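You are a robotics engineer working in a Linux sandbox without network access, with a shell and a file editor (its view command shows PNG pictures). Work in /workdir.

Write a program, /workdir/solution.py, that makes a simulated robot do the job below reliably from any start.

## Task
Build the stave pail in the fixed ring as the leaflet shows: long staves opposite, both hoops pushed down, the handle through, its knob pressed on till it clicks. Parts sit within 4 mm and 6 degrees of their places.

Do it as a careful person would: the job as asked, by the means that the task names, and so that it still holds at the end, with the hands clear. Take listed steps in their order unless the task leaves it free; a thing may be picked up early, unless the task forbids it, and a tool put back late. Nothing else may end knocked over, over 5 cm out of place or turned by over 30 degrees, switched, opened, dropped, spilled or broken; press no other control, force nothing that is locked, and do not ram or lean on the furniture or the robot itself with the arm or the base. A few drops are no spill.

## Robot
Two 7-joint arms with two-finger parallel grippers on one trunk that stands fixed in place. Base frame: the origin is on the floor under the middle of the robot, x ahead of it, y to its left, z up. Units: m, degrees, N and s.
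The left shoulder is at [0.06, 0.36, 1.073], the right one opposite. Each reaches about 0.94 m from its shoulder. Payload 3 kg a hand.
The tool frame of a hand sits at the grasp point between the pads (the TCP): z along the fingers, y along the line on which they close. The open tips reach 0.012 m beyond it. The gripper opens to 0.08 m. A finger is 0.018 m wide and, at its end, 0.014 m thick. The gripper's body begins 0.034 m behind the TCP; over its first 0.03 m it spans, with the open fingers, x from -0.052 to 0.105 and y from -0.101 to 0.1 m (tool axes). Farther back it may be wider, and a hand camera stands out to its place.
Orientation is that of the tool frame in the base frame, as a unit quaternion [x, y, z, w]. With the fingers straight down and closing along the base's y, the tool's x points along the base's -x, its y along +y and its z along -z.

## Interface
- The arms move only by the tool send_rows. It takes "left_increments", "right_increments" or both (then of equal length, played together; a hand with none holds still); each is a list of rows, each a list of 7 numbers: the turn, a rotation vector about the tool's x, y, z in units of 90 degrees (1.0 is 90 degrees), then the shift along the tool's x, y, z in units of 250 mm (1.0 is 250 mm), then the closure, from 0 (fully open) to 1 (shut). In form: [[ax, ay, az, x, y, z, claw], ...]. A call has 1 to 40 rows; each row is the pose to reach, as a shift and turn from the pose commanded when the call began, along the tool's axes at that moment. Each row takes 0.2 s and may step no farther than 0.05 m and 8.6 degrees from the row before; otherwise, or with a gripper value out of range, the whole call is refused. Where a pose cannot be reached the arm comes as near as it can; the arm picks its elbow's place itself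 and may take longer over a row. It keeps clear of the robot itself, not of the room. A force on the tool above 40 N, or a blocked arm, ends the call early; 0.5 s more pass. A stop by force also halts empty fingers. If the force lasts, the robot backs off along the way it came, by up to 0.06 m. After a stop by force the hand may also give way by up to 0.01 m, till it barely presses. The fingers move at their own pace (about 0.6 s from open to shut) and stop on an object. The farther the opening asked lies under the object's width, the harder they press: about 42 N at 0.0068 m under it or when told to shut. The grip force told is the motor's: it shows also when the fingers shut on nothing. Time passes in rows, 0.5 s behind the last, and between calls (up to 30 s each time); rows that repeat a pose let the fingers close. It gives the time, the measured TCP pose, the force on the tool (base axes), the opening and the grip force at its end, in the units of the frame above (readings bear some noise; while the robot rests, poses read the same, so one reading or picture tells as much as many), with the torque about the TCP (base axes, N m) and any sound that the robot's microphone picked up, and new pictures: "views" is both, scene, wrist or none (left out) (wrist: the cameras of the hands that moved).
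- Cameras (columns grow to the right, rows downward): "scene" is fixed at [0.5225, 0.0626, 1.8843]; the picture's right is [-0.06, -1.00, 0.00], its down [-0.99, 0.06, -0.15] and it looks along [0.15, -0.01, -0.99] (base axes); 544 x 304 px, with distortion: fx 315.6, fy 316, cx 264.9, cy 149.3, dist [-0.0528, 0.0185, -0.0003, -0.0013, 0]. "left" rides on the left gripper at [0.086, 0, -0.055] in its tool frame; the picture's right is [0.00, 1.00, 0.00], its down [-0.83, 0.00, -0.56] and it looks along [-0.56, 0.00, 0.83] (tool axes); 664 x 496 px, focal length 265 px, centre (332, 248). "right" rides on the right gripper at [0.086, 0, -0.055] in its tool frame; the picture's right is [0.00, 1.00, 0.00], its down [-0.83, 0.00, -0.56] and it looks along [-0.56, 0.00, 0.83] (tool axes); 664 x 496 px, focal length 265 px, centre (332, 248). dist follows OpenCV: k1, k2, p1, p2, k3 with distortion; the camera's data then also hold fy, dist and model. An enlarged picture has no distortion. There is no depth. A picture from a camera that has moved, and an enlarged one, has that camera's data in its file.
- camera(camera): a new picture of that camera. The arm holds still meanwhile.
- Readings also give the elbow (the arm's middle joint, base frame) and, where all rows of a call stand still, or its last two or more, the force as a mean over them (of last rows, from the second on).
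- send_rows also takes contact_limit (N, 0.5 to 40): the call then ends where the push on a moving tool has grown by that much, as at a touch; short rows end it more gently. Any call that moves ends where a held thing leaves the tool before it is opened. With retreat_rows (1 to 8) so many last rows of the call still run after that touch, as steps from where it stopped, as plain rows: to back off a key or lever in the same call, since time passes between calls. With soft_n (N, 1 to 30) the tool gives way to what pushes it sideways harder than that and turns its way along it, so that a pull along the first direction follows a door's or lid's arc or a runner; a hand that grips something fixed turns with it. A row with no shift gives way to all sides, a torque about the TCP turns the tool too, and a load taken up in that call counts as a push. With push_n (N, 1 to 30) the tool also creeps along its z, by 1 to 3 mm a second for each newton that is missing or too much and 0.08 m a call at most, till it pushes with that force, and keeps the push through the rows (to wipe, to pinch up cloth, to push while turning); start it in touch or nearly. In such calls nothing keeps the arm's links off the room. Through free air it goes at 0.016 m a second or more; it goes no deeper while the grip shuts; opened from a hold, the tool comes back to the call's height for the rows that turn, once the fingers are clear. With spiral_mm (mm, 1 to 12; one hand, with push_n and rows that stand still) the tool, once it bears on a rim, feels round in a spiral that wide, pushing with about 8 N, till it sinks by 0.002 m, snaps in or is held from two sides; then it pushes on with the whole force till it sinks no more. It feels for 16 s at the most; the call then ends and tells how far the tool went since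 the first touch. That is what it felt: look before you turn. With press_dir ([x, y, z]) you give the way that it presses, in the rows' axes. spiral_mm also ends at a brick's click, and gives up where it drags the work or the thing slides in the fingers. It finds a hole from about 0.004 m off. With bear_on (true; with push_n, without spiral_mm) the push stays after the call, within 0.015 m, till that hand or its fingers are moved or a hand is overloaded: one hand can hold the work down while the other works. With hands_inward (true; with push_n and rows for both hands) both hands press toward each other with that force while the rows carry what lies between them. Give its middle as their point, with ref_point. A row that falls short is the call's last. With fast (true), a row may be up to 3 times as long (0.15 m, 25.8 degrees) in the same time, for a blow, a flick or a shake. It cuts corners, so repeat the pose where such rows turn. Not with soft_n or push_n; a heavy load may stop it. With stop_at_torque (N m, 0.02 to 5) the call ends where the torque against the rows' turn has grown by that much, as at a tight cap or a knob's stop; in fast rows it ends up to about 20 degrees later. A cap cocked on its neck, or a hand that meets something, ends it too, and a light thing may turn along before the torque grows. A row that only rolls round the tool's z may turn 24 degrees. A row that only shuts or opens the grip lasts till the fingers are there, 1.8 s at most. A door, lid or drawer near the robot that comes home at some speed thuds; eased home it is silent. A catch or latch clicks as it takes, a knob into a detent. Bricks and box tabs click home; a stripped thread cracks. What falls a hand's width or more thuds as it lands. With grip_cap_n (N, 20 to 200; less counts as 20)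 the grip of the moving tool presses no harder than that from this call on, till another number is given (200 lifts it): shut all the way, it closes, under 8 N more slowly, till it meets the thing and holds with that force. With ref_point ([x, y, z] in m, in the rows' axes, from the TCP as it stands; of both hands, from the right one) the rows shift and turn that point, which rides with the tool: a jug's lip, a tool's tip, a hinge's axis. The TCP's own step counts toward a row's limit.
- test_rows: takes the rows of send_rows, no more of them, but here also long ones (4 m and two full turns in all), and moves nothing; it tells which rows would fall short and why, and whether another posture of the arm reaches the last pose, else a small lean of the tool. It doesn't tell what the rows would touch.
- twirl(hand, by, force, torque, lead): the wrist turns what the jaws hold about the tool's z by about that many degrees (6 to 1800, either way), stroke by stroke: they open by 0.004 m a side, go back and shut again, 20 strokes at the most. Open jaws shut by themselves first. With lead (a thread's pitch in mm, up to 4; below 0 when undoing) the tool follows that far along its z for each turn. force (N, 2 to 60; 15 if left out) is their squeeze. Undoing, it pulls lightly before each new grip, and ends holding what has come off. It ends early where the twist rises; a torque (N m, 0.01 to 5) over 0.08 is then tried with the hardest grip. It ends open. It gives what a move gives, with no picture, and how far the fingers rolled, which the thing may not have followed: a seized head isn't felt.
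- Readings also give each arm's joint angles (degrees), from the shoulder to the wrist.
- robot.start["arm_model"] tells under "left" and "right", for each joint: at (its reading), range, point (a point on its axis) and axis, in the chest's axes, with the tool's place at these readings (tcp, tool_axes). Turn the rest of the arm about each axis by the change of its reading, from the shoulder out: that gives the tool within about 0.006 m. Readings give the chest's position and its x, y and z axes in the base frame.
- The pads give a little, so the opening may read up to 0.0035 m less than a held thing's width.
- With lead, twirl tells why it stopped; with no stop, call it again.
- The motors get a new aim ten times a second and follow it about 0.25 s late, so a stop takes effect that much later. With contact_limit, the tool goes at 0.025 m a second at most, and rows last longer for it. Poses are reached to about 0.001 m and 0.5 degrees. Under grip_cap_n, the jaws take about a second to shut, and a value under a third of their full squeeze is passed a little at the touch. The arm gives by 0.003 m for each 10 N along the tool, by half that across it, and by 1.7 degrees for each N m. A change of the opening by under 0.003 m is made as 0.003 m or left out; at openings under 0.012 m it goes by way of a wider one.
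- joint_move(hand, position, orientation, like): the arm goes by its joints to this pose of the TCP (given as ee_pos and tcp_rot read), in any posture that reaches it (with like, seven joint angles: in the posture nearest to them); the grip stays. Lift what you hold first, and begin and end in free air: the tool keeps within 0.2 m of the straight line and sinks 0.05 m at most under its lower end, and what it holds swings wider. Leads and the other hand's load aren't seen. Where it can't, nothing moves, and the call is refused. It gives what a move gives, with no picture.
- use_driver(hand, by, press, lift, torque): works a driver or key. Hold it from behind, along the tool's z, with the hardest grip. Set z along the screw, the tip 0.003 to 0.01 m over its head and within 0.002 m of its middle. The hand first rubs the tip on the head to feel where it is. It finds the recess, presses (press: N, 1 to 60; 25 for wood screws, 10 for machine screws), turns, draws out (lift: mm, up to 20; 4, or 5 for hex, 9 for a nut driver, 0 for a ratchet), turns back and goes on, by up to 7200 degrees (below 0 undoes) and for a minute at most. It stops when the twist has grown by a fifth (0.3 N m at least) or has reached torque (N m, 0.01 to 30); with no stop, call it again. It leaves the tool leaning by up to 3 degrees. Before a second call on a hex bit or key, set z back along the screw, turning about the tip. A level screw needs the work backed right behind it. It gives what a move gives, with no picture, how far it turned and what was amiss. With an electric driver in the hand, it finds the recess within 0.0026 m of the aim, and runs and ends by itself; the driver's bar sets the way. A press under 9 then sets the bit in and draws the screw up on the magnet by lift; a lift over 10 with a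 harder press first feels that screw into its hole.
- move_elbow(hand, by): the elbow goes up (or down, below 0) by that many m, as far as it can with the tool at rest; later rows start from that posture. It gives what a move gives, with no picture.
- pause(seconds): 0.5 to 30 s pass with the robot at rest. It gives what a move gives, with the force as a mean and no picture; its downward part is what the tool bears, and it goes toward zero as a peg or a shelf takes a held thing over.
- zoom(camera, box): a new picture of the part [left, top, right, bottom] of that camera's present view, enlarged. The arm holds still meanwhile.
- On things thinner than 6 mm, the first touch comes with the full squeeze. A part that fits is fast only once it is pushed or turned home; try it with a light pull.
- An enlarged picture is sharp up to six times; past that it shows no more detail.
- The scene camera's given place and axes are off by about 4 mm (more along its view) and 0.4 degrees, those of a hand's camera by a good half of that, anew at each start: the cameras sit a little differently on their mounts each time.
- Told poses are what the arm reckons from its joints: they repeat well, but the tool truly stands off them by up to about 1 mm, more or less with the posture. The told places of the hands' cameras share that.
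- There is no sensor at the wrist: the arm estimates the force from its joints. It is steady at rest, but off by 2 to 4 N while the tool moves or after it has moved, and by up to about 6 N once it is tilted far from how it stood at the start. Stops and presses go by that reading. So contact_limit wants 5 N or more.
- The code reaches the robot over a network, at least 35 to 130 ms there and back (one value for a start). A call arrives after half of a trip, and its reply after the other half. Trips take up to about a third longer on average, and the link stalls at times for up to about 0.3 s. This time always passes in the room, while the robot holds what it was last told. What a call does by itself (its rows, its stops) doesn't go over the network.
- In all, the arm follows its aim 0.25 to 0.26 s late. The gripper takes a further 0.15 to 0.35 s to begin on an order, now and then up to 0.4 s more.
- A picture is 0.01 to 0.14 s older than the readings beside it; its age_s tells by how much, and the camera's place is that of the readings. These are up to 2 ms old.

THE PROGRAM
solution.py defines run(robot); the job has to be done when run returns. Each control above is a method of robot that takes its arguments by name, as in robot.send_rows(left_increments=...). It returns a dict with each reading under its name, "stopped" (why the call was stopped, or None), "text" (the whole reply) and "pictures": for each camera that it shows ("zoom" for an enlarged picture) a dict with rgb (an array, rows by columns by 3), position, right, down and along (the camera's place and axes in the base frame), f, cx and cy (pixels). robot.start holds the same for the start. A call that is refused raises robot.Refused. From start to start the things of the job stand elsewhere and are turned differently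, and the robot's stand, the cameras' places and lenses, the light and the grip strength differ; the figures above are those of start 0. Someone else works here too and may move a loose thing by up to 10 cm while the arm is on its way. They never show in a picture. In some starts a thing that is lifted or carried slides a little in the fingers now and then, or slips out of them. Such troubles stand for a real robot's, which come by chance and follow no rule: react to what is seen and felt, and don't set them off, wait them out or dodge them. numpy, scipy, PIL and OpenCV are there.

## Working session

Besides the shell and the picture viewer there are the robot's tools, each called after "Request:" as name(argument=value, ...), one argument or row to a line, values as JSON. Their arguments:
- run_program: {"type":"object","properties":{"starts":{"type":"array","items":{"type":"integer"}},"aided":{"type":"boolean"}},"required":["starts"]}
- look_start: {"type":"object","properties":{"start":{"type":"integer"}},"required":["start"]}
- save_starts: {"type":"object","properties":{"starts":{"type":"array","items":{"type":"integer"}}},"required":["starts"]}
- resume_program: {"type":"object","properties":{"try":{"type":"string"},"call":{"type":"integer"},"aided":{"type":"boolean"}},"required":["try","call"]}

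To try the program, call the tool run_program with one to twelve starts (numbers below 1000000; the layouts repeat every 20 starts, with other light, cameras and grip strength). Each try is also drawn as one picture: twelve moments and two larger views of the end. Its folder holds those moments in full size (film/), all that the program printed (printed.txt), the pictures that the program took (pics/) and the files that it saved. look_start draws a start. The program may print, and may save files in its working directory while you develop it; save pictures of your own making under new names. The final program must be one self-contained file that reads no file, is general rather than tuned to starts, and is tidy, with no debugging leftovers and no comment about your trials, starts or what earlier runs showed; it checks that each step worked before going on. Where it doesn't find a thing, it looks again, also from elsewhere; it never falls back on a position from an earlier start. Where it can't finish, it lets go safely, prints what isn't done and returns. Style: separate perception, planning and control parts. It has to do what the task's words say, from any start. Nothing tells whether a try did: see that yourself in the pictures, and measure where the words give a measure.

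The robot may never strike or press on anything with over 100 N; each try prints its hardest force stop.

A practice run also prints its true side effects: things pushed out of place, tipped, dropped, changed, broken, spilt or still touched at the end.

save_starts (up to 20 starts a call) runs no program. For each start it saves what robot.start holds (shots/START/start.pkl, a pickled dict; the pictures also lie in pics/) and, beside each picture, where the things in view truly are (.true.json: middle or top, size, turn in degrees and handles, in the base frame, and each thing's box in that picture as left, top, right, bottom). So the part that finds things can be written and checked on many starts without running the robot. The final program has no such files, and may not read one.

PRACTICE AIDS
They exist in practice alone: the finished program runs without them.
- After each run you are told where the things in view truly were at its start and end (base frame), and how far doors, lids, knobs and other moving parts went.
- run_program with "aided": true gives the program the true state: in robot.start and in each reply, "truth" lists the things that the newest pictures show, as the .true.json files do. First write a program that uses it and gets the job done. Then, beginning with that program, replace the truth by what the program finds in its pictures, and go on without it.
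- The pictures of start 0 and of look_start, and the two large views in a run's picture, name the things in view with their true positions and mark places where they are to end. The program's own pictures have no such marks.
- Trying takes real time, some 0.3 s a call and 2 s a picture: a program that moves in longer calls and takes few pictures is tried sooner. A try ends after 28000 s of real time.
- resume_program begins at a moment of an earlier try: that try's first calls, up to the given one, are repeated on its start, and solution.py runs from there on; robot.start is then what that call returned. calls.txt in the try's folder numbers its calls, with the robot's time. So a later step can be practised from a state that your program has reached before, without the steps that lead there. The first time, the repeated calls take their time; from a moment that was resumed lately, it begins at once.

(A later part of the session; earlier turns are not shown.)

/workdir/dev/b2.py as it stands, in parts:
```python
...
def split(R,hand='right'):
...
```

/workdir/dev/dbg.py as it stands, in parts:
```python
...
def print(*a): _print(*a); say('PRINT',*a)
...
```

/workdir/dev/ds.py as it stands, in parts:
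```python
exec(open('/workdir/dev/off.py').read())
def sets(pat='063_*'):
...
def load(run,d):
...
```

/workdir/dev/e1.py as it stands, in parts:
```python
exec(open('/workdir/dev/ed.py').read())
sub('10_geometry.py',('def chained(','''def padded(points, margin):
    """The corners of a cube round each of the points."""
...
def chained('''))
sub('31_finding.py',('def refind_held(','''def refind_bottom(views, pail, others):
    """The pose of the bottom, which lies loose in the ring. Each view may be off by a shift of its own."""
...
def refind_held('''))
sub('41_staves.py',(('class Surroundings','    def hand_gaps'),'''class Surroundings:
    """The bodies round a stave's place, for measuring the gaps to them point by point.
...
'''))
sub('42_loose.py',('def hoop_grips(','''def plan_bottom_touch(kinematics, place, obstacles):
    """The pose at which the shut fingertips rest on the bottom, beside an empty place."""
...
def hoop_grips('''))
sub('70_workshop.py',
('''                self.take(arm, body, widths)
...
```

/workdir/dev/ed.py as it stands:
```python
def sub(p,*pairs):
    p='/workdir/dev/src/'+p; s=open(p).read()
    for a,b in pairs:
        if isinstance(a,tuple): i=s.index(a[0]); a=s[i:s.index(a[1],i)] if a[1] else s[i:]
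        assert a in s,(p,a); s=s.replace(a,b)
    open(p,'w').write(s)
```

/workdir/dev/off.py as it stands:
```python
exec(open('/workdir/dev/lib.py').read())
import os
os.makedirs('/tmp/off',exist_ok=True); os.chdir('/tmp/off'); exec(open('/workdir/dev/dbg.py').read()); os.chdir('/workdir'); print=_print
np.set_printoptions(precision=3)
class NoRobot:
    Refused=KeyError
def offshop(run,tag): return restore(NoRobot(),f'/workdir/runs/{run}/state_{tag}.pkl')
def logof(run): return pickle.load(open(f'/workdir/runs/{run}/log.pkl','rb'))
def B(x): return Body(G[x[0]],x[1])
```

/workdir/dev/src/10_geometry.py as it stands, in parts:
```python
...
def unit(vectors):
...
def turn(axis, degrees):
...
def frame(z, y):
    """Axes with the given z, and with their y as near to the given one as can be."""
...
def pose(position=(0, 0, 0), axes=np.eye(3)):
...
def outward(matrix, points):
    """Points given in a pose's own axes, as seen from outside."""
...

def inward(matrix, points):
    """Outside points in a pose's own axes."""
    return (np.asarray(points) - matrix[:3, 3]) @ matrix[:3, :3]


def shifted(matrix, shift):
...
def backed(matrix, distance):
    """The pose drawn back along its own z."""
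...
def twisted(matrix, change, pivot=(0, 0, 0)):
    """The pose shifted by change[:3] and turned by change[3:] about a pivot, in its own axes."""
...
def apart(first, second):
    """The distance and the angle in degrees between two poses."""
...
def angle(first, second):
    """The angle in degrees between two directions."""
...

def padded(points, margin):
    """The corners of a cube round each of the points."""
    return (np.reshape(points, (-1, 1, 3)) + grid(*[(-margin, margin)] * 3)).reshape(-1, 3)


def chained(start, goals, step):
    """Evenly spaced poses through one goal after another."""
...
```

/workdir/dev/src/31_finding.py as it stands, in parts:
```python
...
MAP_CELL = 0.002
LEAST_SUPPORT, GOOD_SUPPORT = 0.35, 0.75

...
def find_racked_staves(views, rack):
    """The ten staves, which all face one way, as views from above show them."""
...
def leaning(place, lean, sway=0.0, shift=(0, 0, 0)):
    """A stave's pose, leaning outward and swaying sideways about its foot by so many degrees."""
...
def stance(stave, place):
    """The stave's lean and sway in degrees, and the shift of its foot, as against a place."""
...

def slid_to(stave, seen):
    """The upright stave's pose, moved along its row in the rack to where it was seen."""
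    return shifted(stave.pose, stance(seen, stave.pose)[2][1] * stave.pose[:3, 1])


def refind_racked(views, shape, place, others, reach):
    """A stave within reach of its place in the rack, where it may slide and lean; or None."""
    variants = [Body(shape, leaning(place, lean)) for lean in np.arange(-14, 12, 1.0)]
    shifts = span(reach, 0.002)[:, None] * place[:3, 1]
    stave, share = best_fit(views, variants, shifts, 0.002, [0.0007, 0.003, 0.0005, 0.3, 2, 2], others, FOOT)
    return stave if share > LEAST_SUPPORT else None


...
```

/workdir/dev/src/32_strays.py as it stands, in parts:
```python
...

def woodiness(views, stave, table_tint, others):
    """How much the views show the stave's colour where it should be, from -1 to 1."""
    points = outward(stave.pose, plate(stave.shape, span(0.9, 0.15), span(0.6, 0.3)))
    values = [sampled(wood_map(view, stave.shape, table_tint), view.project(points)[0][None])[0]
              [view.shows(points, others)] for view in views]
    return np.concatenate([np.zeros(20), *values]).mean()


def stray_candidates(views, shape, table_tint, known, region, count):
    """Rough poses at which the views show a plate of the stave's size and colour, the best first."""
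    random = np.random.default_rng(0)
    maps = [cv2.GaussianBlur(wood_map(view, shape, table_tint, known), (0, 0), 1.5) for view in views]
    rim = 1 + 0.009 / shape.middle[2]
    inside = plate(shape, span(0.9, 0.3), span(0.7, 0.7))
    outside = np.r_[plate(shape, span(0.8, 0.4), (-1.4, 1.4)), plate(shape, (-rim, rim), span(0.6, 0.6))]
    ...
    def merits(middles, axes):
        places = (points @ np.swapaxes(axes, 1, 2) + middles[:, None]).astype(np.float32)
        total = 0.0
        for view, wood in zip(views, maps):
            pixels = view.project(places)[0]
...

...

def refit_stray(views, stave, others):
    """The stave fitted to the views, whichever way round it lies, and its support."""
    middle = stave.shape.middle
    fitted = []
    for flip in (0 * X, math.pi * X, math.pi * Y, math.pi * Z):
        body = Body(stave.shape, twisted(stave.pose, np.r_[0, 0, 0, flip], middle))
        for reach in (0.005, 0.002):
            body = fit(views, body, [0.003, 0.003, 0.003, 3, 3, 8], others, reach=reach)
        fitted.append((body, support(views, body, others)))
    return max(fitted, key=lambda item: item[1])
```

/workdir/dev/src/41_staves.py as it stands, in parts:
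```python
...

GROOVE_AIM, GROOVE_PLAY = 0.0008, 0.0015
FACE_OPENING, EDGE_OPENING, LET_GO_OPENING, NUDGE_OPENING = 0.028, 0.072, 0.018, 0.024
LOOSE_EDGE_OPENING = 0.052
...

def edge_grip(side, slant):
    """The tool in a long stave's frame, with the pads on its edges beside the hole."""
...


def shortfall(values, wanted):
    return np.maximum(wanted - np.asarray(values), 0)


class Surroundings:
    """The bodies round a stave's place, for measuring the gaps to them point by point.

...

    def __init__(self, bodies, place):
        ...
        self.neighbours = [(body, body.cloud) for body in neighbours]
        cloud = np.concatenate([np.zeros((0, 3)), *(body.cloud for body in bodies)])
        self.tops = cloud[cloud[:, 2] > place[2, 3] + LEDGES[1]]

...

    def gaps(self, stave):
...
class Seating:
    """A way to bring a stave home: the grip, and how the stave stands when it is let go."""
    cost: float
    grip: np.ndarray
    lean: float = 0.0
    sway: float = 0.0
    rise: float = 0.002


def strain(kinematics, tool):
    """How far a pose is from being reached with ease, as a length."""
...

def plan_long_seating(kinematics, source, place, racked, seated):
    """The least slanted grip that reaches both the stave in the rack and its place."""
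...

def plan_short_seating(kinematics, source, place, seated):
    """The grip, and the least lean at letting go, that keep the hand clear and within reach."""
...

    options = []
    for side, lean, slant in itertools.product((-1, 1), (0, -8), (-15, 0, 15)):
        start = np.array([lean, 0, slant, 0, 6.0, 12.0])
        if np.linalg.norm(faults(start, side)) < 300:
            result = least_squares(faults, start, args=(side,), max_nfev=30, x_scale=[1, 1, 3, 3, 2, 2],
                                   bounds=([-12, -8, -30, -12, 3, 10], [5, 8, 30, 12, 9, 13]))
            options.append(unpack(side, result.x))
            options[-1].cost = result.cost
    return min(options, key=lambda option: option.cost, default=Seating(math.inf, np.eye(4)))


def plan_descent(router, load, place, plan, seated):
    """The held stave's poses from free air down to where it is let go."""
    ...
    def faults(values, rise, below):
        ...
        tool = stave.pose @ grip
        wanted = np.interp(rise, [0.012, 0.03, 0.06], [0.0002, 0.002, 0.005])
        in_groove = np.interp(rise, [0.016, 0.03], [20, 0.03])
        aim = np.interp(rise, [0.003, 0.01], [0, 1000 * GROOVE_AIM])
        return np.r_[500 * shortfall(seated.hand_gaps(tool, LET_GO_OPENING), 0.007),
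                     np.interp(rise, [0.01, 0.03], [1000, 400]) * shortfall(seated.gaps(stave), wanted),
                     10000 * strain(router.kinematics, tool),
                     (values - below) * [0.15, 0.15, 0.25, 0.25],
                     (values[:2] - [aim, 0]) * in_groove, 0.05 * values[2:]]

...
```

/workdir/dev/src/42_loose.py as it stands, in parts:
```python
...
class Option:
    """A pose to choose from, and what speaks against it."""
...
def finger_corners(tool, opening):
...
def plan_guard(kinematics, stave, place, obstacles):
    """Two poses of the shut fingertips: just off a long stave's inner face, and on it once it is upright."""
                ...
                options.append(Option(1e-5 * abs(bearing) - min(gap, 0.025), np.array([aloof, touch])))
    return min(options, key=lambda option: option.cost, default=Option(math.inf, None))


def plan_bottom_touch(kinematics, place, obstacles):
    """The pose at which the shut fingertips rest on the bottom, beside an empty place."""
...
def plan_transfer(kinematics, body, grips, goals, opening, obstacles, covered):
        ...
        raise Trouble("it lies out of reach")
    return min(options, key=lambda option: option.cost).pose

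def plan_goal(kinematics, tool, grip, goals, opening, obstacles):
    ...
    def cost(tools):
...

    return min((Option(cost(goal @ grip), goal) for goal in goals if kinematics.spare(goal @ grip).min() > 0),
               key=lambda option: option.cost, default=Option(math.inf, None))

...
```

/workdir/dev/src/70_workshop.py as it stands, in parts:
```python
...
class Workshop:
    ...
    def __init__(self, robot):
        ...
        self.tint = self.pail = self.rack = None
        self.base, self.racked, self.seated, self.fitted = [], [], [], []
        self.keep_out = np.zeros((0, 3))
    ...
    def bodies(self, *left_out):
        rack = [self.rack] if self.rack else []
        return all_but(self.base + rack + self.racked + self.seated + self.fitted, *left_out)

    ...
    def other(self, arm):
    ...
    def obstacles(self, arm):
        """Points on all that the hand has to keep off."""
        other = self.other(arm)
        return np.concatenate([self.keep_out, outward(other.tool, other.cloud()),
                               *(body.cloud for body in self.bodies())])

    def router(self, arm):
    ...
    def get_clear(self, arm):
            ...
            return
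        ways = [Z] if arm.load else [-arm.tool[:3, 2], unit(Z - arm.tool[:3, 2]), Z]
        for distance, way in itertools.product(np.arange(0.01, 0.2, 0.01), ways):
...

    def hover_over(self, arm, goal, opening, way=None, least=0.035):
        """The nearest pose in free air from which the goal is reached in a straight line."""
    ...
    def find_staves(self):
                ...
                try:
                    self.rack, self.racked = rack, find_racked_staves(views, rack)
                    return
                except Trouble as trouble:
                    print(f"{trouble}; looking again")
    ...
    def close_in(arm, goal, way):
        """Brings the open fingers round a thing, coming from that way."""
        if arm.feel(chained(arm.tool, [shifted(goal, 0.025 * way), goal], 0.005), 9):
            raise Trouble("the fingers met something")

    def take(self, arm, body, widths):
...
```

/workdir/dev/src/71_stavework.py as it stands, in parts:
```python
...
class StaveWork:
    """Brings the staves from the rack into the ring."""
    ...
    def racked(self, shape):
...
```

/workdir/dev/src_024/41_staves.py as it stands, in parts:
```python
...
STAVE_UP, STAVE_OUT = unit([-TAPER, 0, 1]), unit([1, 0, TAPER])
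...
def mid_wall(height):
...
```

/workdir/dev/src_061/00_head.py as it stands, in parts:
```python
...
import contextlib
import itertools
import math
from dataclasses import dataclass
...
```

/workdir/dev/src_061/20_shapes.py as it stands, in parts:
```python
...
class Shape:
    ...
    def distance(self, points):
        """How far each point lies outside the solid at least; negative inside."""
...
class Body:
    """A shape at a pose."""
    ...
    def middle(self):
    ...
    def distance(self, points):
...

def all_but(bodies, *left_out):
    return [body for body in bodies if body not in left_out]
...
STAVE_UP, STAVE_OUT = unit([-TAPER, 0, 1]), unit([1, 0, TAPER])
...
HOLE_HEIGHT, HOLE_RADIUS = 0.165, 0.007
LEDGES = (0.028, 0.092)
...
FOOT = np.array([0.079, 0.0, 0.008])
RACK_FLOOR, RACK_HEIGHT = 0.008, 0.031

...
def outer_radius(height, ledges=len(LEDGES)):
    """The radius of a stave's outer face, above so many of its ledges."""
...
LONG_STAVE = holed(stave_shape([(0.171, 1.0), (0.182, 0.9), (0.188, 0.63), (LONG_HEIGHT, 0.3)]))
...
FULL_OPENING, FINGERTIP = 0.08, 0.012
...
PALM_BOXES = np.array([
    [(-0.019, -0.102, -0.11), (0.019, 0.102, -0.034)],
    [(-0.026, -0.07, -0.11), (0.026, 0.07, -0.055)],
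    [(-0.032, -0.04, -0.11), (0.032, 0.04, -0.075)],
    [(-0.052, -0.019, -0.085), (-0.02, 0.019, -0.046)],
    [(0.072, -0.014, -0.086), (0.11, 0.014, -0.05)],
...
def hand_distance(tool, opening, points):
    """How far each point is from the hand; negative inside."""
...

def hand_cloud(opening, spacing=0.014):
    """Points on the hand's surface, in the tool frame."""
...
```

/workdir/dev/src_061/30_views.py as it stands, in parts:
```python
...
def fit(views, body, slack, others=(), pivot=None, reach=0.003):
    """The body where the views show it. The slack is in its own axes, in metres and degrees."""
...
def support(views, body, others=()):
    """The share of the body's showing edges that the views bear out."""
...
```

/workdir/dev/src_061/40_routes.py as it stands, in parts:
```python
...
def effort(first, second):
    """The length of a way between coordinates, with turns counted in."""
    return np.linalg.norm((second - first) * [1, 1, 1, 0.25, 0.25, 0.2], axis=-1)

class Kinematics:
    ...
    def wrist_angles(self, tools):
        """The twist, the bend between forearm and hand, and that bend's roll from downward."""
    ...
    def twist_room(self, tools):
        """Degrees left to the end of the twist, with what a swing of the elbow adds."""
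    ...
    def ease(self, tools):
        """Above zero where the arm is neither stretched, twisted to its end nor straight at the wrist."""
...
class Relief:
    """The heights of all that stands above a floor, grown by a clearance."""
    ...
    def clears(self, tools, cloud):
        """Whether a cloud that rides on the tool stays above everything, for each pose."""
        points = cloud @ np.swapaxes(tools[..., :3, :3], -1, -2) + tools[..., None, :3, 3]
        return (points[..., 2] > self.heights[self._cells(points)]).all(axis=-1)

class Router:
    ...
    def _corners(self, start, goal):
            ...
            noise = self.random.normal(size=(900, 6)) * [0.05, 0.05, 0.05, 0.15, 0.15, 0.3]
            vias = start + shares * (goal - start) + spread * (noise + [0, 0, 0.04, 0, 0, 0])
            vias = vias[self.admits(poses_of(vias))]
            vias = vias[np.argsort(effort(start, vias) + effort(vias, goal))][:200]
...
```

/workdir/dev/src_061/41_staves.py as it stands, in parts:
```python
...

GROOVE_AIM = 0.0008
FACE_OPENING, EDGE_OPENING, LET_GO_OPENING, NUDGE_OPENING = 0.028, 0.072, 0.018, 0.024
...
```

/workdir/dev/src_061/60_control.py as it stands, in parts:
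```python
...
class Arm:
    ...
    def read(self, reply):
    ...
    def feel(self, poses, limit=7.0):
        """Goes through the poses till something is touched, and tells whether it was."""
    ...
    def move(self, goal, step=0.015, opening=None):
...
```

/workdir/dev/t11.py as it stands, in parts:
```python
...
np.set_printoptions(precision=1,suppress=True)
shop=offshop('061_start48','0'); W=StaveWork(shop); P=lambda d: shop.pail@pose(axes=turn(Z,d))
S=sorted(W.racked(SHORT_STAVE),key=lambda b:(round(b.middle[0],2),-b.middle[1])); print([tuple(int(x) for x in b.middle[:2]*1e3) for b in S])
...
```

```bash
cd /workdir; python3 dev/t11.py; python3 dev/t10.py 2>&1 | head -20; python3 - <<'E'
import pickle,glob
for f in sorted(glob.glob('shots/*/start.pkl'))[:20]:
    s=pickle.load(open(f,'rb')); print(f.split('/')[1],s['chest position'],[round(x,3) for x in s['chest axes'][0]],end='; ')
E
```

```text
[(647, -97), (647, -180), (647, -262), (715, -97), (715, -179), (715, -262), (783, -97), (783, -179)]
-54 l [ 25.4  25.4 234.   25.4 301.7 999.  999.  999. ] lean/side/slant -7 -1 9
-54 r [999 999 999 999 999 999 999 999] lean/side/slant 0 0 0
-18 l [  5.7   6.7 999.    7.2 142.9 999.  999.  999. ] lean/side/slant -9 1 2
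-18 r [999 999 999 999 999 999 999 999] lean/side/slant 0 0 0
18 l [  4.2  11.7 999.   10.  999.  999.  999.  999. ] lean/side/slant -7 1 3
18 r [999 999 999 999 999 999 999 999] lean/side/slant 0 0 0
54 l [ 38.3 319.1 999.  298.9 999.  999.  999.  999. ] lean/side/slant -1 1 -4
54 r [999 999 999 999 999 999 999 999] lean/side/slant 0 0 0
234 l [  0.2   0.4   2.1   0.3   2.3 999.  999.  999. ] lean/side/slant 0 1 7
234 r [0.5 0.5 0.5 0.5 0.5 0.5 0.6 0.5] lean/side/slant 2 1 11
126 l [  0.2   2.  154.1   2.6 243.8 999.  999.  999. ] lean/side/slant 0 -1 -7
126 r [1.4 1.4 1.4 1.4 1.4 1.4 1.4 1.4] lean/side/slant 2 -1 -21
198 l [  0.    0.    3.7   0.1   4.4 999.  999.  999. ] lean/side/slant 0 -1 0
198 r [0.7 0.7 0.7 0.7 0.7 0.7 0.7 0.7] lean/side/slant 3 -1 -9
162 l [  0.    0.    9.2   0.1  15.4 999.  999.  999. ] lean/side/slant 0 -1 0
162 r [0.5 0.5 0.5 0.5 0.5 0.5 0.5 0.5] lean/side/slant 1 1 -14
right 0 38 spare [102.8 103.5   5.6   2.8] gap 24 bend [12.2 17.5 63.8 69.3]
right 0 42 spare [109.6 111.7   9.3   7.2] gap 19 bend [ 6.8 11.5 61.9 66.3]
right 0 46 spare [115.1 118.6  12.5  11.2] gap 16 bend [ 5.6  6.6 60.9 64.6]
right 0 50 spare [119.3 124.2  15.3  14.8] gap 11 bend [ 8.5  6.1 60.5 63.6]
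right 0 54 spare [122.  128.4  17.6  17.9] gap 6 bend [13.3  9.3 60.6 63.2]
right 0 58 spare [123.3 131.2  19.4  20.6] gap 1 bend [17.6 14.  61.1 63.2]
right 0.004 38 spare [105.4 105.6   6.4   3.2] gap 28 bend [12.3 17.7 63.9 69.5]
right 0.004 42 spare [112.5 114.1  10.1   7.7] gap 21 bend [ 6.8 11.7 62.1 66.6]
right 0.004 46 spare [118.3 121.4  13.5  11.8] gap 17 bend [ 5.7  6.7 61.1 64.9]
right 0.004 50 spare [122.7 127.3  16.3  15.5] gap 13 bend [ 8.5  6.2 60.7 63.9]
right 0.004 54 spare [125.7 131.8  18.8  18.7] gap 8 bend [13.3  9.3 60.7 63.4]
right 0.004 58 spare [127.2 134.8  20.7  21.5] gap 2 bend [17.6 14.  61.3 63.5]
left 0 38 spare [-22.5 -22.7  54.3  50.4] gap 24 bend [48.1 52.3 62.3 66.8]
left 0 42 spare [-15.7 -15.   55.5  52.3] gap 19 bend [44.6 48.8 63.3 67.4]
left 0 46 spare [-9.9 -8.2 56.4 54. ] gap 15 bend [41.3 45.3 64.6 68.3]
left 0 50 spare [-4.9 -2.3 56.9 55.4] gap 11 bend [38.3 42.1 66.1 69.4]
left 0 54 spare [-0.8  2.8 57.2 56.5] gap 6 bend [35.6 36.2 67.8 70.7]
left 0 58 spare [ 2.5  6.9 57.1 57.3] gap 0 bend [31.4 32.4 69.7 72.2]
left 0.004 38 spare [-20.4 -21.   54.4  50. ] gap 28 bend [48.5 52.8 62.7 67.3]
left 0.004 42 spare [-13.4 -13.1  55.6  52. ] gap 21 bend [45.  49.2 63.7 67.9]
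left 0.004 46 spare [-7.3 -6.  56.6 53.7] gap 17 bend [41.7 45.7 65.  68.8]
left 0.004 50 spare [-2.1  0.1 57.2 55.2] gap 12 bend [38.7 42.5 66.5 69.9]
left 0.004 54 spare [ 2.3  5.4 57.4 56.4] gap 7 bend [33.7 35.4 68.2 71.2]
left 0.004 58 spare [ 5.7  9.8 57.4 57.3] gap 2 bend [30.3 32.  70.1 72.7]
   cost 0.030568827601949566 slant 46.99999999999999
-90 r up 0 46 846,-263,68 921,-127,154 967,-23,213 1005,-25,214 955,-39,130 809,21,60 max 226
   cost 0.012596094637596495 slant 61.0
90 l up 0 47 846,-97,68 826,-188,152 890,-173,262 977,-35,270 968,110,157 809,180,60 max 285
-54 l up 0 21 643,-97,68 674,-55,112 709,-17,156 749,18,200 794,54,245 860,38,210 max 256
  hand r up 0 8 778,-97,68 765,-61,81 752,-25,94 715,-16,98 691,-43,88 643,-97,68 max 108
-18 l up 0 29 643,-97,68 700,-14,126 769,82,196 812,106,209 851,92,187 885,80,165 max 220
  hand r up 0 11 778,-180,68 754,-149,135 729,-118,202 702,-102,202 672,-99,135 643,-97,68 max 235
18 l up 0 24 643,-97,68 668,-40,93 698,25,125 739,63,140 814,95,145 884,129,150 max 150
  hand r up 0 3 710,-97,68 710,-97,68 710,-97,68 677,-97,68 677,-97,68 643,-97,68 max 68
54 l up 0 20 643,-97,68 674,-50,99 718,17,141 765,85,182 816,153,224 860,171,210 max 245
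234 r up 0 12 643,-263,68 630,-248,133 658,-184,150 686,-121,167 714,-58,184 758,36,210 max 210
126 r up 0 43 643,-180,68 705,-100,101 735,2,147 727,99,185 721,146,198 758,163,210 max 210
198 r up 0 11 710,-263,68 674,-212,106 688,-140,121 702,-67,135 716,5,150 730,78,165 max 165
162 r up 0 10 710,-180,68 709,-141,80 706,-63,103 703,14,127 710,78,142 725,128,150 max 150
   cost 0.012596094637596495 slant 61.0
90 l up 0 47 846,-97,68 845,-198,134 924,-187,237 1002,-49,244 974,103,143 809,180,60 max 255
   cost 0.030568827601949566 slant 46.99999999999999
-90 r up 0 45 846,-263,68 867,-80,141 951,21,238 992,0,229 947,-26,135 809,21,60 max 247
0 [0.0001, 0.0, 1.073] [1.0, 0.0, 0.0]; 1 [0.0001, 0.0002, 1.073] [1.0, 0.0, 0.0]; 10 [-0.0, 0.0, 1.073] [1.0, 0.0, 0.0]; 11 [0.0, 0.0001, 1.0729] [1.0, 0.0, 0.0]; 12 [0.0001, 0.0001, 1.0729] [1.0, 0.0, 0.0]; 13 [0.0001, -0.0, 1.0732] [1.0, 0.0, 0.0]; 14 [0.0001, -0.0002, 1.073] [1.0, 0.0, 0.0]; 15 [0.0001, 0.0001, 1.073] [1.0, 0.0, 0.0]; 16 [-0.0, -0.0001, 1.073] [1.0, 0.0, 0.0]; 17 [-0.0, -0.0, 1.0731] [1.0, 0.0, 0.0]; 18 [-0.0, -0.0, 1.0731] [1.0, 0.0, 0.0]; 19 [0.0001, 0.0002, 1.0732] [1.0, 0.0, 0.0]; 2 [-0.0002, -0.0001, 1.0731] [1.0, 0.0, 0.0]; 3 [-0.0001, -0.0001, 1.0728] [1.0, 0.0, 0.0]; 4 [-0.0002, -0.0, 1.0731] [1.0, 0.0, 0.0]; 5 [-0.0, 0.0001, 1.073] [1.0, 0.0, 0.0]; 6 [-0.0001, 0.0, 1.073] [1.0, 0.0, 0.0]; 7 [-0.0001, 0.0002, 1.073] [1.0, 0.0, 0.0]; 8 [-0.0001, 0.0, 1.0728] [1.0, 0.0, 0.0]; 9 [0.0001, -0.0, 1.073] [1.0, 0.0, 0.0]; 
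```

```bash
cd /workdir; cp -r dev/src dev/src_063; grep -h "racked lean" runs/0[4-6]*/dbg.txt | awk '{l=$4; if (l>2||l<-2) print}' | head -20; cat dev/src/72_hoopwork.py
```

```text
[292] racked lean 7.2 sway 0.0 foot [  0.1 -34.4  -0. ] sup 0.38 
[303] racked lean 3.4 sway -0.0 foot [ -0.3 -12.2   0. ] sup 0.38 
[319] racked lean 3.5 sway 0.0 foot [-0.4 -9.   0. ] sup 0.40 
[325] racked lean -5.4 sway 0.0 foot [ -0.1 -10.3   0. ] sup 0.39 
[335] racked lean 3.4 sway -0.0 foot [-0.   1.6  0. ] sup 0.45 
[341] racked lean -5.8 sway -0.0 foot [  0.  -10.4  -0. ] sup 0.38 
[351] racked lean 8.5 sway -0.0 foot [ 0.1 -5.3 -0. ] sup 0.39 
[357] racked lean -5.8 sway -0.1 foot [-0.3 -6.9 -0.1] sup 0.39 
[367] racked lean 8.4 sway -0.0 foot [ 0.2  3.2 -0. ] sup 0.36 
[374] racked lean -6.1 sway 0.2 foot [0.3 0.3 0.6] sup 0.77 vs truth [-0.6  0.5 -0.8] tilt 6/6.1
[341] racked lean 9.4 sway -0.0 foot [  0.7 -11.4  -0.1] sup 0.50 vs truth [-15.1  13.1  -0.5] tilt 6/9.4
[348] racked lean -6.0 sway 0.0 foot [ 1.  13.   0.5] sup 0.80 vs truth [-0.7  0.1 -0.8] tilt 6/6.0
[379] racked lean -6.0 sway 0.2 foot [1.5 0.3 0.5] sup 0.81 vs truth [-1.6  1.1 -0.8] tilt 6/6.0
[514] racked lean 9.7 sway 0.0 foot [-0.3 -2.3  0. ] sup 0.47 vs truth [ -9.8 -81.2   0.7] tilt 0/9.7
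[529] racked lean 10.1 sway -0.0 foot [-0.4  4.2  0.1] sup 0.44 vs truth [-10.  -79.6   0.7] tilt 0/10.1
[544] racked lean 9.8 sway -0.0 foot [-0.1  8.7  0. ] sup 0.48 vs truth [-10.  -75.9   0.7] tilt 0/9.8
[559] racked lean 10.0 sway -0.0 foot [-0.3 12.4  0. ] sup 0.50 vs truth [-10.  -75.2   0.7] tilt 0/10.0
[574] racked lean 10.1 sway -0.0 foot [-0.3 13.1  0.1] sup 0.49 vs truth [-10.1 -74.9   0.7] tilt 0/10.1
[589] racked lean 10.3 sway 0.0 foot [-0.3 13.3  0. ] sup 0.49 vs truth [-10.3 -74.8   0.7] tilt 0/10.3
[329] racked lean -5.9 sway 0.1 foot [0.5 0.9 0.5] sup 0.77 vs truth [-0.5  0.3 -0.8] tilt 6/5.9
# ======================================================================================
# The job: the hoops
# ======================================================================================

class HoopWork:
    """Lays a hoop over the staves and pushes it down to its ledge."""

    WIDTHS = (0.001, 0.005)

    def __init__(self, shop, shape):
        self.shop, self.shape = shop, shape
        self.hoop = None

    def run(self):
        shop = self.shop
        shop.park(shop.right)
        self.lay_on(shop.left)
        self.hoop = Body(self.shape, hoop_seat(self.shape, shop.pail))
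        shop.fitted.append(self.hoop)
        self.measure(shop.left)
        for _ in range(3):
            self.push(shop.left, range(100, 181, 5))
            self.push(shop.right, range(260, 179, -5))
            self.measure(shop.right)
            distance, tilt = self.error()
            if distance < 0.0025 and tilt < 2:
                return
            print(f"The hoop is still {1000 * distance:.0f} mm off its ledge")
        raise Trouble("the hoop does not go down")

    def error(self):
        seat = hoop_seat(self.shape, self.shop.pail)
        return np.linalg.norm(self.hoop.pose[:3, 3] - seat[:3, 3]), angle(self.hoop.pose[:3, 2], Z)

    def lay_on(self, arm):
        shop = self.shop
        goals = hoop_goals(self.shape, centre_of_tops(shop.seated, shop.pail))
        for _ in range(ATTEMPTS):
            shop.fetch(arm, self.shape, hoop_grips, goals, HOOP_OPENING, self.WIDTHS)
            try:
                self.lower(arm, goals)
                return
            except Trouble as trouble:
                print(f"Laying a hoop on: {trouble}")
                shop.put_back(arm, HOOP_OPENING)
        raise Trouble("the hoop could not be laid on")

    def lower(self, arm, goals):
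        """The inner finger cannot follow below the short staves' tops, so the hoop is let go there."""
        shop = self.shop
        above, low = shop.choose_goal(arm, goals, LET_GO_OPENING)
        shop.travel(arm, arm.holding(above))
        shop.check_load(arm)
        arm.settle(arm.holding(above))
        arm.move(arm.holding(shifted(low, 0.02 * Z)), 0.008)
        shop.check_load(arm)
        end = arm.holding(low)
        end[2, 3] += shop.pail[2, 3] + SHORT_HEIGHT + 0.002 - finger_corners(end, LET_GO_OPENING)[:, 2].min()
        arm.settle(shifted(end, 0.018 * Z))
        if arm.feel(line(arm.tool, end, 0.003)):
            raise Trouble("it catches on the staves")
        arm.grip(LET_GO_OPENING)
        arm.load = None

    def measure(self, arm):
        shop, views = self.shop, []
        around = np.concatenate([body.cloud for body in shop.seated + shop.base])
        for view in shop.views_of(arm, outward(shop.pail, 0.07 * Z), 0.27, ((1.2, 0), (1, 0.8), (1, -0.8)), around):
            views.append(view)
            seen = refind_hoop(views, self.shape, shop.pail, shop.bodies(self.hoop))
            if seen:
                self.hoop.pose = seen.pose
                return
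        raise Trouble("the hoop cannot be seen on the pail")

    def push(self, arm, bearings):
        """Presses on the hoop's rim with the shut fingertips."""
        shop = self.shop
        shop.park(shop.other(arm))
        touch = plan_hoop_push(arm.kinematics, self.shape, shop.pail, bearings, shop.obstacles(arm))
        rim = self.hoop.cloud[:, 2].max() - (shop.pail[2, 3] + self.shape.ledge + self.shape.height)
        start = shifted(touch, (max(rim, 0) + 0.006) * Z)
        hover = shop.hover_over(arm, start, 0.0)
        shop.travel(arm, hover, 0.0)
        arm.move(start, 0.01)
        arm.settle(start)
        arm.feel(line(arm.tool, shifted(touch, -0.003 * Z), 0.0015), 12)
        arm.move(start, 0.005)
        arm.move(hover, 0.01)
```

```bash
cd /workdir; cat > /tmp/e.py <<'E'
exec(open('/workdir/dev/ed.py').read())
sub('41_staves.py',
(('def edge_grip','def shortfall'),'''def edge_grip(slant):
    """The tool in a long stave's frame, with the pads on its edges beside the hole and the camera below."""
    beside_hole = [mid_wall(HOLE_HEIGHT) + 0.001, 0, HOLE_HEIGHT + 0.003]
    return backed(pose(beside_hole, frame(turn(Y, slant) @ -STAVE_UP, -Y)), 0.006)


'''),
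(('def plan_long_seating','def plan_short_seating'),'''def plan_long_seating(kinematics, source, place, obstacles):
    """The grip that best reaches both the stave in the rack and its place, coming from above."""
    def seating(slant):
        grip = edge_grip(slant)
        tools = np.array([shifted(end, rise * Z) @ grip for end in (source, place) for rise in (0, 0.03, 0.06)])
        spare, gap = kinematics.spare(tools).min(), kinematics.gaps(tools, EDGE_OPENING, obstacles).min()
        if spare < 0.001 or gap < 0.003:
            return Seating(math.inf, grip)
        return Seating(2000 * shortfall(spare, 0.004) + 300 * shortfall(spare, 0.012)
                       + 1000 * shortfall(gap, 0.008) + 200 * shortfall(gap, 0.02), grip)

    return min(map(seating, range(30, 66)), key=lambda option: option.cost)


'''),
("wanted = np.interp(rise, [0.012, 0.03, 0.06], [0.0002, 0.002, 0.005])","wanted = np.interp(rise, [0.012, 0.03, 0.06], [0.0002, 0.002, 0.005])"),
)
E
python3 /tmp/e.py; cat > dev/t16.py <<'E'
exec(open('/workdir/dev/off.py').read())
np.set_printoptions(precision=1,suppress=True)
shop=offshop('061_start48','0'); W=StaveWork(shop); P=lambda d: shop.pail@pose(axes=turn(Z,d))
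for arm,y,d in((shop.left,-.097,90),(shop.right,-.263,-90),(shop.right,-.097,-90)):
  for lean in (0,-6,5):
    st=min(W.racked(LONG_STAVE),key=lambda b:abs(b.middle[1]-y)); k=arm.kinematics; ob=np.concatenate([b.cloud for b in shop.bodies(st)])
    src=leaning(st.pose,lean); t0=time.time(); p=plan_long_seating(k,src,P(d),ob); T=np.array([shifted(e,r*Z)@p.grip for e in(src,P(d)) for r in(0,.06)])
    print(arm.name,y,lean,'cost %.1f slant %.0f'%(p.cost,angle(p.grip[:3,2],-STAVE_UP)),k.spare(T)*1e3,'gap',round(k.gaps(T[:1],EDGE_OPENING,ob).min()*1e3),k.wrist_angles(T)[:2],round(time.time()-t0,1))
# guards
for holder,d,seated in ((shop.left,90,[]),(shop.right,-90,[90])):
    g=shop.other(holder); tool=P(d)@edge_grip(54 if d==90 else 42)
    ob=np.concatenate([outward(tool,hand_cloud(LOOSE_EDGE_OPENING)),*(b.cloud for b in shop.bodies()),*(Body(LONG_STAVE,P(x)).cloud for x in seated)])
    p=plan_guard(g.kinematics,Body(LONG_STAVE,P(d)),P(d),ob); print(g.name,p.cost*1e3,None if p.pose is None else (p.pose[1][:3,3]*1e3,p.pose[1][:3,2]*10))
E
python3 dev/t16.py
```

```text
left -0.097 0 cost 7.5 slant 65 [11.3 16.9 56.5 58.2] gap 4 (array([  73.4,   74.5, -117. , -113. ]), array([28.4, 29. , 73.8, 75.8])) 0.2
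left -0.097 -6 cost inf slant 30 [-65.1 -68.4  51.1  45.4] gap 61 (array([ 35.5,  34.6, -95.3, -92.4]), array([61.3, 65.6, 61.6, 67. ])) 0.2
left -0.097 5 cost 4.1 slant 41 [ 5.5  6.7 55.5 51.7] gap 9 (array([  54.7,   52.1, -103.4,  -99.7]), array([37.4, 40.7, 63.5, 67.8])) 0.2
right -0.263 0 cost 0.9 slant 46 [119.6 122.7  13.9  12.3] gap 16 (array([-0.5, -8.2, 89.4, 85.6]), array([ 5.7,  6.6, 61. , 64.8])) 0.2
right -0.263 -6 cost 0.5 slant 44 [89.9 90.3 12.3 10.2] gap 62 (array([-15.3, -13.6,  87.6,  83.8]), array([14.3, 19.5, 61.4, 65.5])) 0.2
right -0.263 5 cost 3.4 slant 39 [130.7 133.1   7.8   4.8] gap 14 (array([  0.5, -12.3,  82.9,  79.2]), array([ 5.6,  7.4, 63.2, 68.4])) 0.2
right -0.097 0 cost 1.0 slant 46 [79.7 82.1 13.9 12.3] gap 15 (array([-47.1, -45.4,  89.4,  85.6]), array([14.7, 18. , 61. , 64.8])) 0.2
right -0.097 -6 cost 0.5 slant 44 [50.6 50.7 12.3 10.2] gap 37 (array([-36.4, -33.5,  87.6,  83.8]), array([24.9, 29.5, 61.4, 65.5])) 0.2
right -0.097 5 cost 3.5 slant 39 [89.9 91.6  7.8  4.8] gap 13 (array([-47. , -44.7,  82.9,  79.2]), array([15.1, 18.8, 63.2, 68.4])) 0.2
right -18.240226230674658 (array([795.8, 147.7, 891.4]), array([ 2.6,  7.2, -6.4]))
left -11.14909352141502 (array([805.2,  60.1, 932.7]), array([-1.1, -6.3, -7.7]))
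```

```bash
cd /workdir; cat > /tmp/e.py <<'E'
exec(open('/workdir/dev/ed.py').read())
sub('00_head.py',("import itertools\n","import functools\nimport itertools\n"))
sub('10_geometry.py',
('def inward(matrix','''def carried(matrices, points):
    """Points that ride on each of several poses, as seen from outside."""
    return points @ np.swapaxes(matrices[..., :3, :3], -1, -2) + matrices[..., None, :3, 3]


def inward(matrix'''),
('def padded(','''def shortfall(values, wanted):
    return np.maximum(wanted - np.asarray(values), 0)


def padded('''))
sub('20_shapes.py',
("def hand_cloud(","@functools.cache\ndef hand_cloud("),
('''def all_but(''','''def gap_between(first, second):
    return min(first.distance(second.cloud).min(), second.distance(first.cloud).min())


def cloud_of(bodies):
    return np.concatenate([np.zeros((0, 3)), *(body.cloud for body in bodies)])


def all_but('''))
sub('31_finding.py',
("LEAST_SUPPORT, GOOD_SUPPORT = 0.35, 0.75","LEAST_SUPPORT, FAIR_SUPPORT, GOOD_SUPPORT = 0.35, 0.55, 0.75"),
(('def slid_to','def refind_racked'),'''def in_row(seen, slot):
    """The pose in the rack that a stave can have, given how it was seen near a slot."""
    lean, _, shift = stance(seen, slot)
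    tipped = abs(lean) > 2.5
    return leaning(slot, lean * tipped, 0, shift[1] * slot[:3, 1] @ slot[:3, :3] + tipped * shift * [1, 0, 1])


def in_groove(seen, place):
    """The pose in the ring that a stave can have, given how it was seen; None if it stands too high."""
    lean, sway, shift = stance(seen, place)
    return leaning(place, lean, sway, np.clip(shift, -GROOVE_PLAY, GROOVE_PLAY)) if shift[2] < 0.009 else None


'''),
("shift[1] * slot[:3, 1] @ slot[:3, :3] + tipped * shift * [1, 0, 1]","shift * [tipped, 1, tipped]"))
sub('20_shapes.py',("RACK_FLOOR, RACK_HEIGHT = 0.008, 0.031","GROOVE_PLAY = 0.0015\nRACK_FLOOR, RACK_HEIGHT = 0.008, 0.031"))
sub('32_strays.py',
(('def woodiness','def stray_candidates'),''),
("places = (points @ np.swapaxes(axes, 1, 2) + middles[:, None]).astype","places = (points @ np.swapaxes(axes, 1, 2) + middles[:, None]).astype"),
(('def refit_stray',None),'''def refit_stray(views, stave, others):
    """The support for a stave that lies about so, but perhaps the other way round, and that stave."""
    def refitted(degrees):
        body = Body(stave.shape, twisted(stave.pose, np.r_[0, 0, 0, np.radians(degrees)], stave.shape.middle))
        for reach in (0.005, 0.002):
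            body = fit(views, body, [0.003, 0.003, 0.003, 3, 3, 8], others, reach=reach)
        return support(views, body, others), body

    flips, share = [0 * X, 180 * X, 180 * Y, 180 * Z], 0.0
    for turns in (flips, [-20 * Z, 20 * Z], flips):
        share, stave = max([(share, stave), *map(refitted, turns)], key=lambda item: item[0])
        if share < LEAST_SUPPORT:
            break
    return share, stave


def find_stray(views, shape, table_tint, staves, fixtures, region):
    """A stave that lies anyhow within the region and is none of the known staves; or None."""
    found = [refit_stray(views, rough, staves + fixtures)
             for rough in stray_candidates(views, shape, table_tint, staves, region, 5)]
    for share, stave in sorted(found, key=lambda item: -item[0]):
        if (share > FAIR_SUPPORT and stave.cloud[:, 2].min() > region[0, 2] - 0.007
                and all(gap_between(stave, other) > -0.003 for other in staves)):
            return stave
    return None


'''))
sub('40_routes.py',
("""        points = cloud @ np.swapaxes(tools[..., :3, :3], -1, -2) + tools[..., None, :3, 3]
""","""        points = carried(tools, cloud)
"""),
("""            vias = start + shares * (goal - start) + spread * (noise + [0, 0, 0.04, 0, 0, 0])
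""","""            noise[::2, 2] += 0.04
            noise[1::2, 2:5] *= 0.1
            vias = start + shares * (goal - start) + spread * noise
"""),
('''"""The length of a way between coordinates, with turns counted in."""
    return np.linalg.norm((second - first) * [1, 1, 1, 0.25, 0.25, 0.2], axis=-1)''',
'''"""The length of a way between coordinates, with turns counted in and heights counted double."""
    return np.linalg.norm((second - first) * [1, 1, 2, 0.25, 0.25, 0.2], axis=-1)'''))
sub('41_staves.py',
("GROOVE_AIM, GROOVE_PLAY = 0.0008, 0.0015","GROOVE_AIM = 0.0008"),
(('def shortfall','class Surroundings'),'''def on_edges(grip):
    return abs(grip[1, 1]) > 0.7


def opening_for(grip):
    return EDGE_OPENING if on_edges(grip) else FACE_OPENING


def widths_for(grip):
    """The least and the most that the shut fingers may read."""
    return (0.034, 0.054) if on_edges(grip) else (0.006, 0.017)


'''),
("cloud = np.concatenate([np.zeros((0, 3)), *(body.cloud for body in bodies)])","cloud = cloud_of(bodies)"),
("""2000 * shortfall(spare, 0.004) + 300 * shortfall(spare, 0.012)
                       + 1000 * shortfall(gap, 0.008) + 200 * shortfall(gap, 0.02)""","""2000 * shortfall(spare, 0.0035) + 100 * shortfall(spare, 0.012)
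                       + 1500 * shortfall(gap, 0.009) + 100 * shortfall(gap, 0.02)"""),
("wanted = np.interp(rise, [0.012, 0.03, 0.06], [0.0002, 0.002, 0.005])","wanted = np.interp(rise, [0.012, 0.03, 0.045, 0.075], [0.0002, 0.002, 0.005, 0.02])"),
("np.interp(rise, [0.01, 0.03], [1000, 400])","np.interp(rise, [0.01, 0.03, 0.045, 0.075], [1000, 400, 400, 60])"),
("in_groove = np.interp","held_back = np.interp"),("* in_groove,","* held_back,"),
)
sub('70_workshop.py',
("self.base, self.racked, self.seated, self.fitted = [], [], [], []","self.base, self.slots, self.racked, self.strays, self.seated, self.fitted = [], [], [], [], [], []"),
("self.base + rack + self.racked + self.seated + self.fitted","self.base + rack + self.racked + self.strays + self.seated + self.fitted"),
("""        return np.concatenate([self.keep_out, outward(other.tool, other.cloud()),
                               *(body.cloud for body in self.bodies())])""","""        return np.concatenate([self.keep_out, outward(other.tool, other.cloud()), cloud_of(self.bodies())])"""),
(("        ways = [Z] if arm.load","    def hover_over"),'''        options = []
        for way in [Z] if arm.load else [-arm.tool[:3, 2], unit(Z - arm.tool[:3, 2]), Z]:
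            tools = np.array([shifted(arm.tool, distance * way) for distance in np.arange(0.01, 0.2, 0.01)])
            free = router.relief.clears(tools, router.cloud) & (arm.kinematics.spare(tools) > 0)
            if free.any():
                tools = tools[:free.argmax() + 1]
                gap = arm.kinematics.gaps(tools, arm.opening, self.obstacles(arm)).min()
                options.append(Option(0.01 * len(tools) + 30 * shortfall(gap, 0.004), tools[-1]))
        if options:
            arm.move(cheapest(options).pose)

'''),
("""                    self.rack, self.racked = rack, find_racked_staves(views, rack)
""","""                    self.rack, self.racked = rack, find_racked_staves(views, rack)
                    self.slots = [Body(stave.shape, stave.pose) for stave in self.racked]
"""),
("""        if arm.feel(chained(arm.tool, [shifted(goal, 0.025 * way), goal], 0.005), 9):
""","""        arm.feel(chained(arm.tool, [shifted(goal, 0.025 * way), goal], 0.005), 9)
        if apart(arm.tool, goal)[0] > 0.003:
"""),
)
sub('42_loose.py',
('''    cost: float
    pose: np.ndarray

''','''    cost: float
    pose: np.ndarray


def cheapest(options):
    return min(options, key=lambda option: option.cost, default=Option(math.inf, None))

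'''),
("min(options, key=lambda option: option.cost, default=Option(math.inf, None))\n\n\ndef plan_bottom","cheapest(options)\n\n\ndef plan_bottom"),
("min(options, key=lambda option: option.cost, default=Option(math.inf, None))\n\n\ndef hoop_grips","cheapest(options)\n\n\ndef hoop_grips"),
("min(options, key=lambda option: option.cost).pose","cheapest(options).pose"),
("""    return min((Option(cost(goal @ grip), goal) for goal in goals if kinematics.spare(goal @ grip).min() > 0),
               key=lambda option: option.cost, default=Option(math.inf, None))""","""    return cheapest(Option(cost(goal @ grip), goal) for goal in goals if kinematics.spare(goal @ grip).min() > 0)"""),
)
E
python3 /tmp/e.py; python3 -V
cat > dev/src/43_retrieval.py <<'E'
# ======================================================================================
# Planning: bringing a fallen stave back into the rack
# ======================================================================================

class Clearance:
    """Measures how near a hand comes to the table and to bodies."""

    def __init__(self, bodies, table_height):
        self.bodies, self.table_height, self.cloud = bodies, table_height, cloud_of(bodies)

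    def of_points(self, points):
        gaps = points[..., 2] - self.table_height
        for body in self.bodies:
            near = np.linalg.norm(points - body.middle, axis=-1) < body.shape.radius + 0.01
            if near.any():
                gaps[near] = np.minimum(gaps[near], body.distance(points[near]))
        return gaps

    def of_hand(self, kinematics, tools, opening):
        """The least gap on the way through the poses. The palm counts as a little larger than it is."""
        hand = hand_cloud(opening)
        gaps = self.of_points(carried(np.array(tools), hand)) - 0.004 * (hand[:, 2] < PALM_BOXES[0, 1, 2] + 1e-4)
        return min(gaps.min(), kinematics.gaps(tools, opening, self.cloud).min())


@functools.cache
def all_grips(shape):
    """Tool poses all over a stave, on its faces and on its edges. Shallow ones cost more."""
    length = 2 * shape.middle[2]
    heights = np.linspace(0.02, min(length - 0.015, HOLE_HEIGHT), 6)
    rim = [(0, 0, STAVE_UP), (0, length, -STAVE_UP), *((way, h, -way * Y) for way in (-1, 1) for h in heights)]
    grips = []
    for (way, height, inwards), slant, side, depth in itertools.product(
            rim, range(-45, 46, 15), (-1, 1), (0.007, 0.011, 0.016)):
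        spot = [mid_wall(height) + 0.001, 0.31 * way * outer_radius(height, 1), height]
        at_rim = pose(spot, frame(turn(STAVE_OUT, slant) @ inwards, side * STAVE_OUT))
        grips.append(Option(shortfall(depth, 0.013), backed(at_rim, FINGERTIP - depth)))
    for height, face, slant, side, depth in itertools.product(
            heights, (-1, 1), range(-54, 55, 9), (-1, 1), (0.0025, 0.005, 0.008, 0.012)):
        axes = frame(turn(Y, slant) @ STAVE_OUT * face, side * Y)
        corner = 0.95 * outer_radius(height, np.searchsorted(LEDGES, height))
        ahead = depth - 0.009 * abs(axes[:, 0] @ STAVE_OUT)
        tips = pose([corner, 0, height] + ahead * face * STAVE_OUT, axes)
        grips.append(Option(shortfall(depth, 0.011), backed(tips, FINGERTIP)))
    cloud = shape.cloud
    return [grip for grip in grips if hand_distance(grip.pose, opening_for(grip.pose), cloud).min() > 0.004]


def within_reach(kinematics, tools, steepness=0.3):
    """Which tool poses the arm gets to, with the hand pointing at least so steeply down."""
    return ((kinematics.spare(tools) > 0.001) & (kinematics.twist_room(tools) > 0)
            & (tools[..., 2, 2] < -steepness))


def plan_racking(kinematics, grip, slots, clearance):
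    """The best of the slots for a stave that is held so."""
    options = []
    for slot in slots:
        tools = np.array([shifted(slot, rise * Z) @ grip for rise in (0, 0.03, 0.06)])
        if within_reach(kinematics, tools).all():
            gap = clearance.of_hand(kinematics, tools, opening_for(grip))
            if gap > 0.002:
                options.append(Option(shortfall(gap, 0.01) + shortfall(kinematics.spare(tools).min(), 0.01)
                                      + 0.002 * shortfall(kinematics.ease(tools).min(), 0.5), slot))
    return cheapest(options)


def racking_grips(kinematics, shape, slots, clearance):
    """The firm grips by which the arm can stand a stave in one of the slots, the best first."""
    grips = [Option(grip.cost + plan_racking(kinematics, grip.pose, slots, clearance).cost
                    + 0.003 * on_edges(grip.pose), grip.pose) for grip in all_grips(shape) if grip.cost < 0.003]
    return sorted((grip for grip in grips if grip.cost < math.inf), key=lambda grip: grip.cost)


def go_together(first, second):
    """Whether two hands can come to, hold and leave one stave by these grips."""
    if np.linalg.norm(backed(first, 0.22)[:3, 3] - backed(second, 0.22)[:3, 3]) < 0.27:
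        return False
    return all(hand_distance(backed(own, back), opening_for(own),
                             outward(other, hand_cloud(opening_for(other)))).min() > 0.008
               for own, other in ((first, second), (second, first)) for back in (0, 0.03))


@dataclass
class Pickup:
    """A way to take a stave as it lies. Shutting turns it between the pads till it is held by `grip`."""
    cost: float
    tool: np.ndarray = None
    grip: np.ndarray = None
    opening: float = None
    way: np.ndarray = None


def plan_pickups(kinematics, stave, others, table_height):
    """Ways to take the stave, the likeliest first."""
    picks = [Pickup(grip.cost + 3e-4 * abs(roll), twisted(stave.pose @ grip.pose, np.r_[0, 0, 0, math.radians(roll) * X],
                                                          FINGERTIP * Z),
                    grip.pose, opening_for(grip.pose) + 3e-4 * abs(roll))
             for grip in all_grips(stave.shape)
             for roll in ((0, -12, 12) if on_edges(grip.pose) else (0, -12, 12, -25, 25, -40, 40))]
    tools = np.array([pick.tool for pick in picks])
    easy = np.all([within_reach(kinematics, tools + pose(rise * Z) - np.eye(4), 0.5) for rise in (0, 0.1)], axis=0)
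    picks = list(itertools.compress(picks, easy & (kinematics.ease(tools) > 0)))
    around, along_with_it = Clearance(others, table_height), Clearance([stave, *others], table_height)
    for pick in picks:
        pick.cost += 0.02 * np.linalg.norm(pick.grip[:3, 3] - stave.shape.middle)
    for pick in sorted(picks, key=lambda pick: pick.cost):
        if along_with_it.of_points(finger_corners(pick.tool, pick.opening)).min() < 0.0005:
            continue
        shut = around.of_hand(kinematics, [pick.tool], np.mean(widths_for(pick.grip)))
        for way in (-pick.tool[:3, 2], Z):
            way_in = np.array([shifted(pick.tool, distance * way) for distance in (0, 0.01, 0.025, 0.05, 0.09)])
            if min(shut, along_with_it.of_hand(kinematics, way_in, pick.opening)) > 0.0005:
                pick.way = way
                yield pick
                break


def plan_exchange(arms, grips, shape, spot, floor, obstacles):
    """A pose over the spot at which two arms can hold a stave at once, each by its grip; or None."""
    random, count = np.random.default_rng(0), 30000
    staves = np.tile(np.eye(4), (count, 1, 1))
    staves[:, :3, :3] = Rotation.from_quat(random.normal(size=(count, 4))).as_matrix()
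    offsets = random.uniform((-0.04, -0.05, 0.08), (0.04, 0.05, 0.25), (count, 3))
    staves[:, :3, 3] = spot + offsets - staves[:, :3, :3] @ shape.middle
    costs = offsets[:, 2].copy()
    for kinematics, grip in zip(arms, grips):
        for tools in (staves @ grip, staves @ backed(grip, 0.08)):
            from_own_side = -tools[:, 1, 2] * np.sign(kinematics.shoulder[1])
            costs += (shortfall(kinematics.ease(tools), 0.7) + 0.1 * shortfall(from_own_side, 0.6)
                      + np.where(within_reach(kinematics, tools, 0.2), 0, math.inf))
    for stave in staves[np.argsort(costs)[:min(200, np.sum(costs < 0.7))]]:
        hands = [outward(stave @ grip, hand_cloud(opening_for(grip))) for grip in grips]
        together = np.concatenate([*hands, outward(stave, shape.cloud)])
        if Relief(floor, obstacles).clears(np.eye(4), together) and all(
                Relief(floor, np.concatenate([obstacles, other, outward(stave, shape.cloud)])).clears(
                    stave @ backed(grip, 0.08), hand_cloud(opening_for(grip)))
                for grip, other in zip(grips, hands[::-1])):
            return stave
    return None


E
grep -n "shop\.\|self\.shop" dev/src/73_handlework.py | grep -n "close_in\|get_clear\|put_back" 
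```

```text
Python 3.13.15
11:49:                shop.put_back(arm, ROUND_OPENING)
31:129:                shop.put_back(arm, ROUND_OPENING)
```

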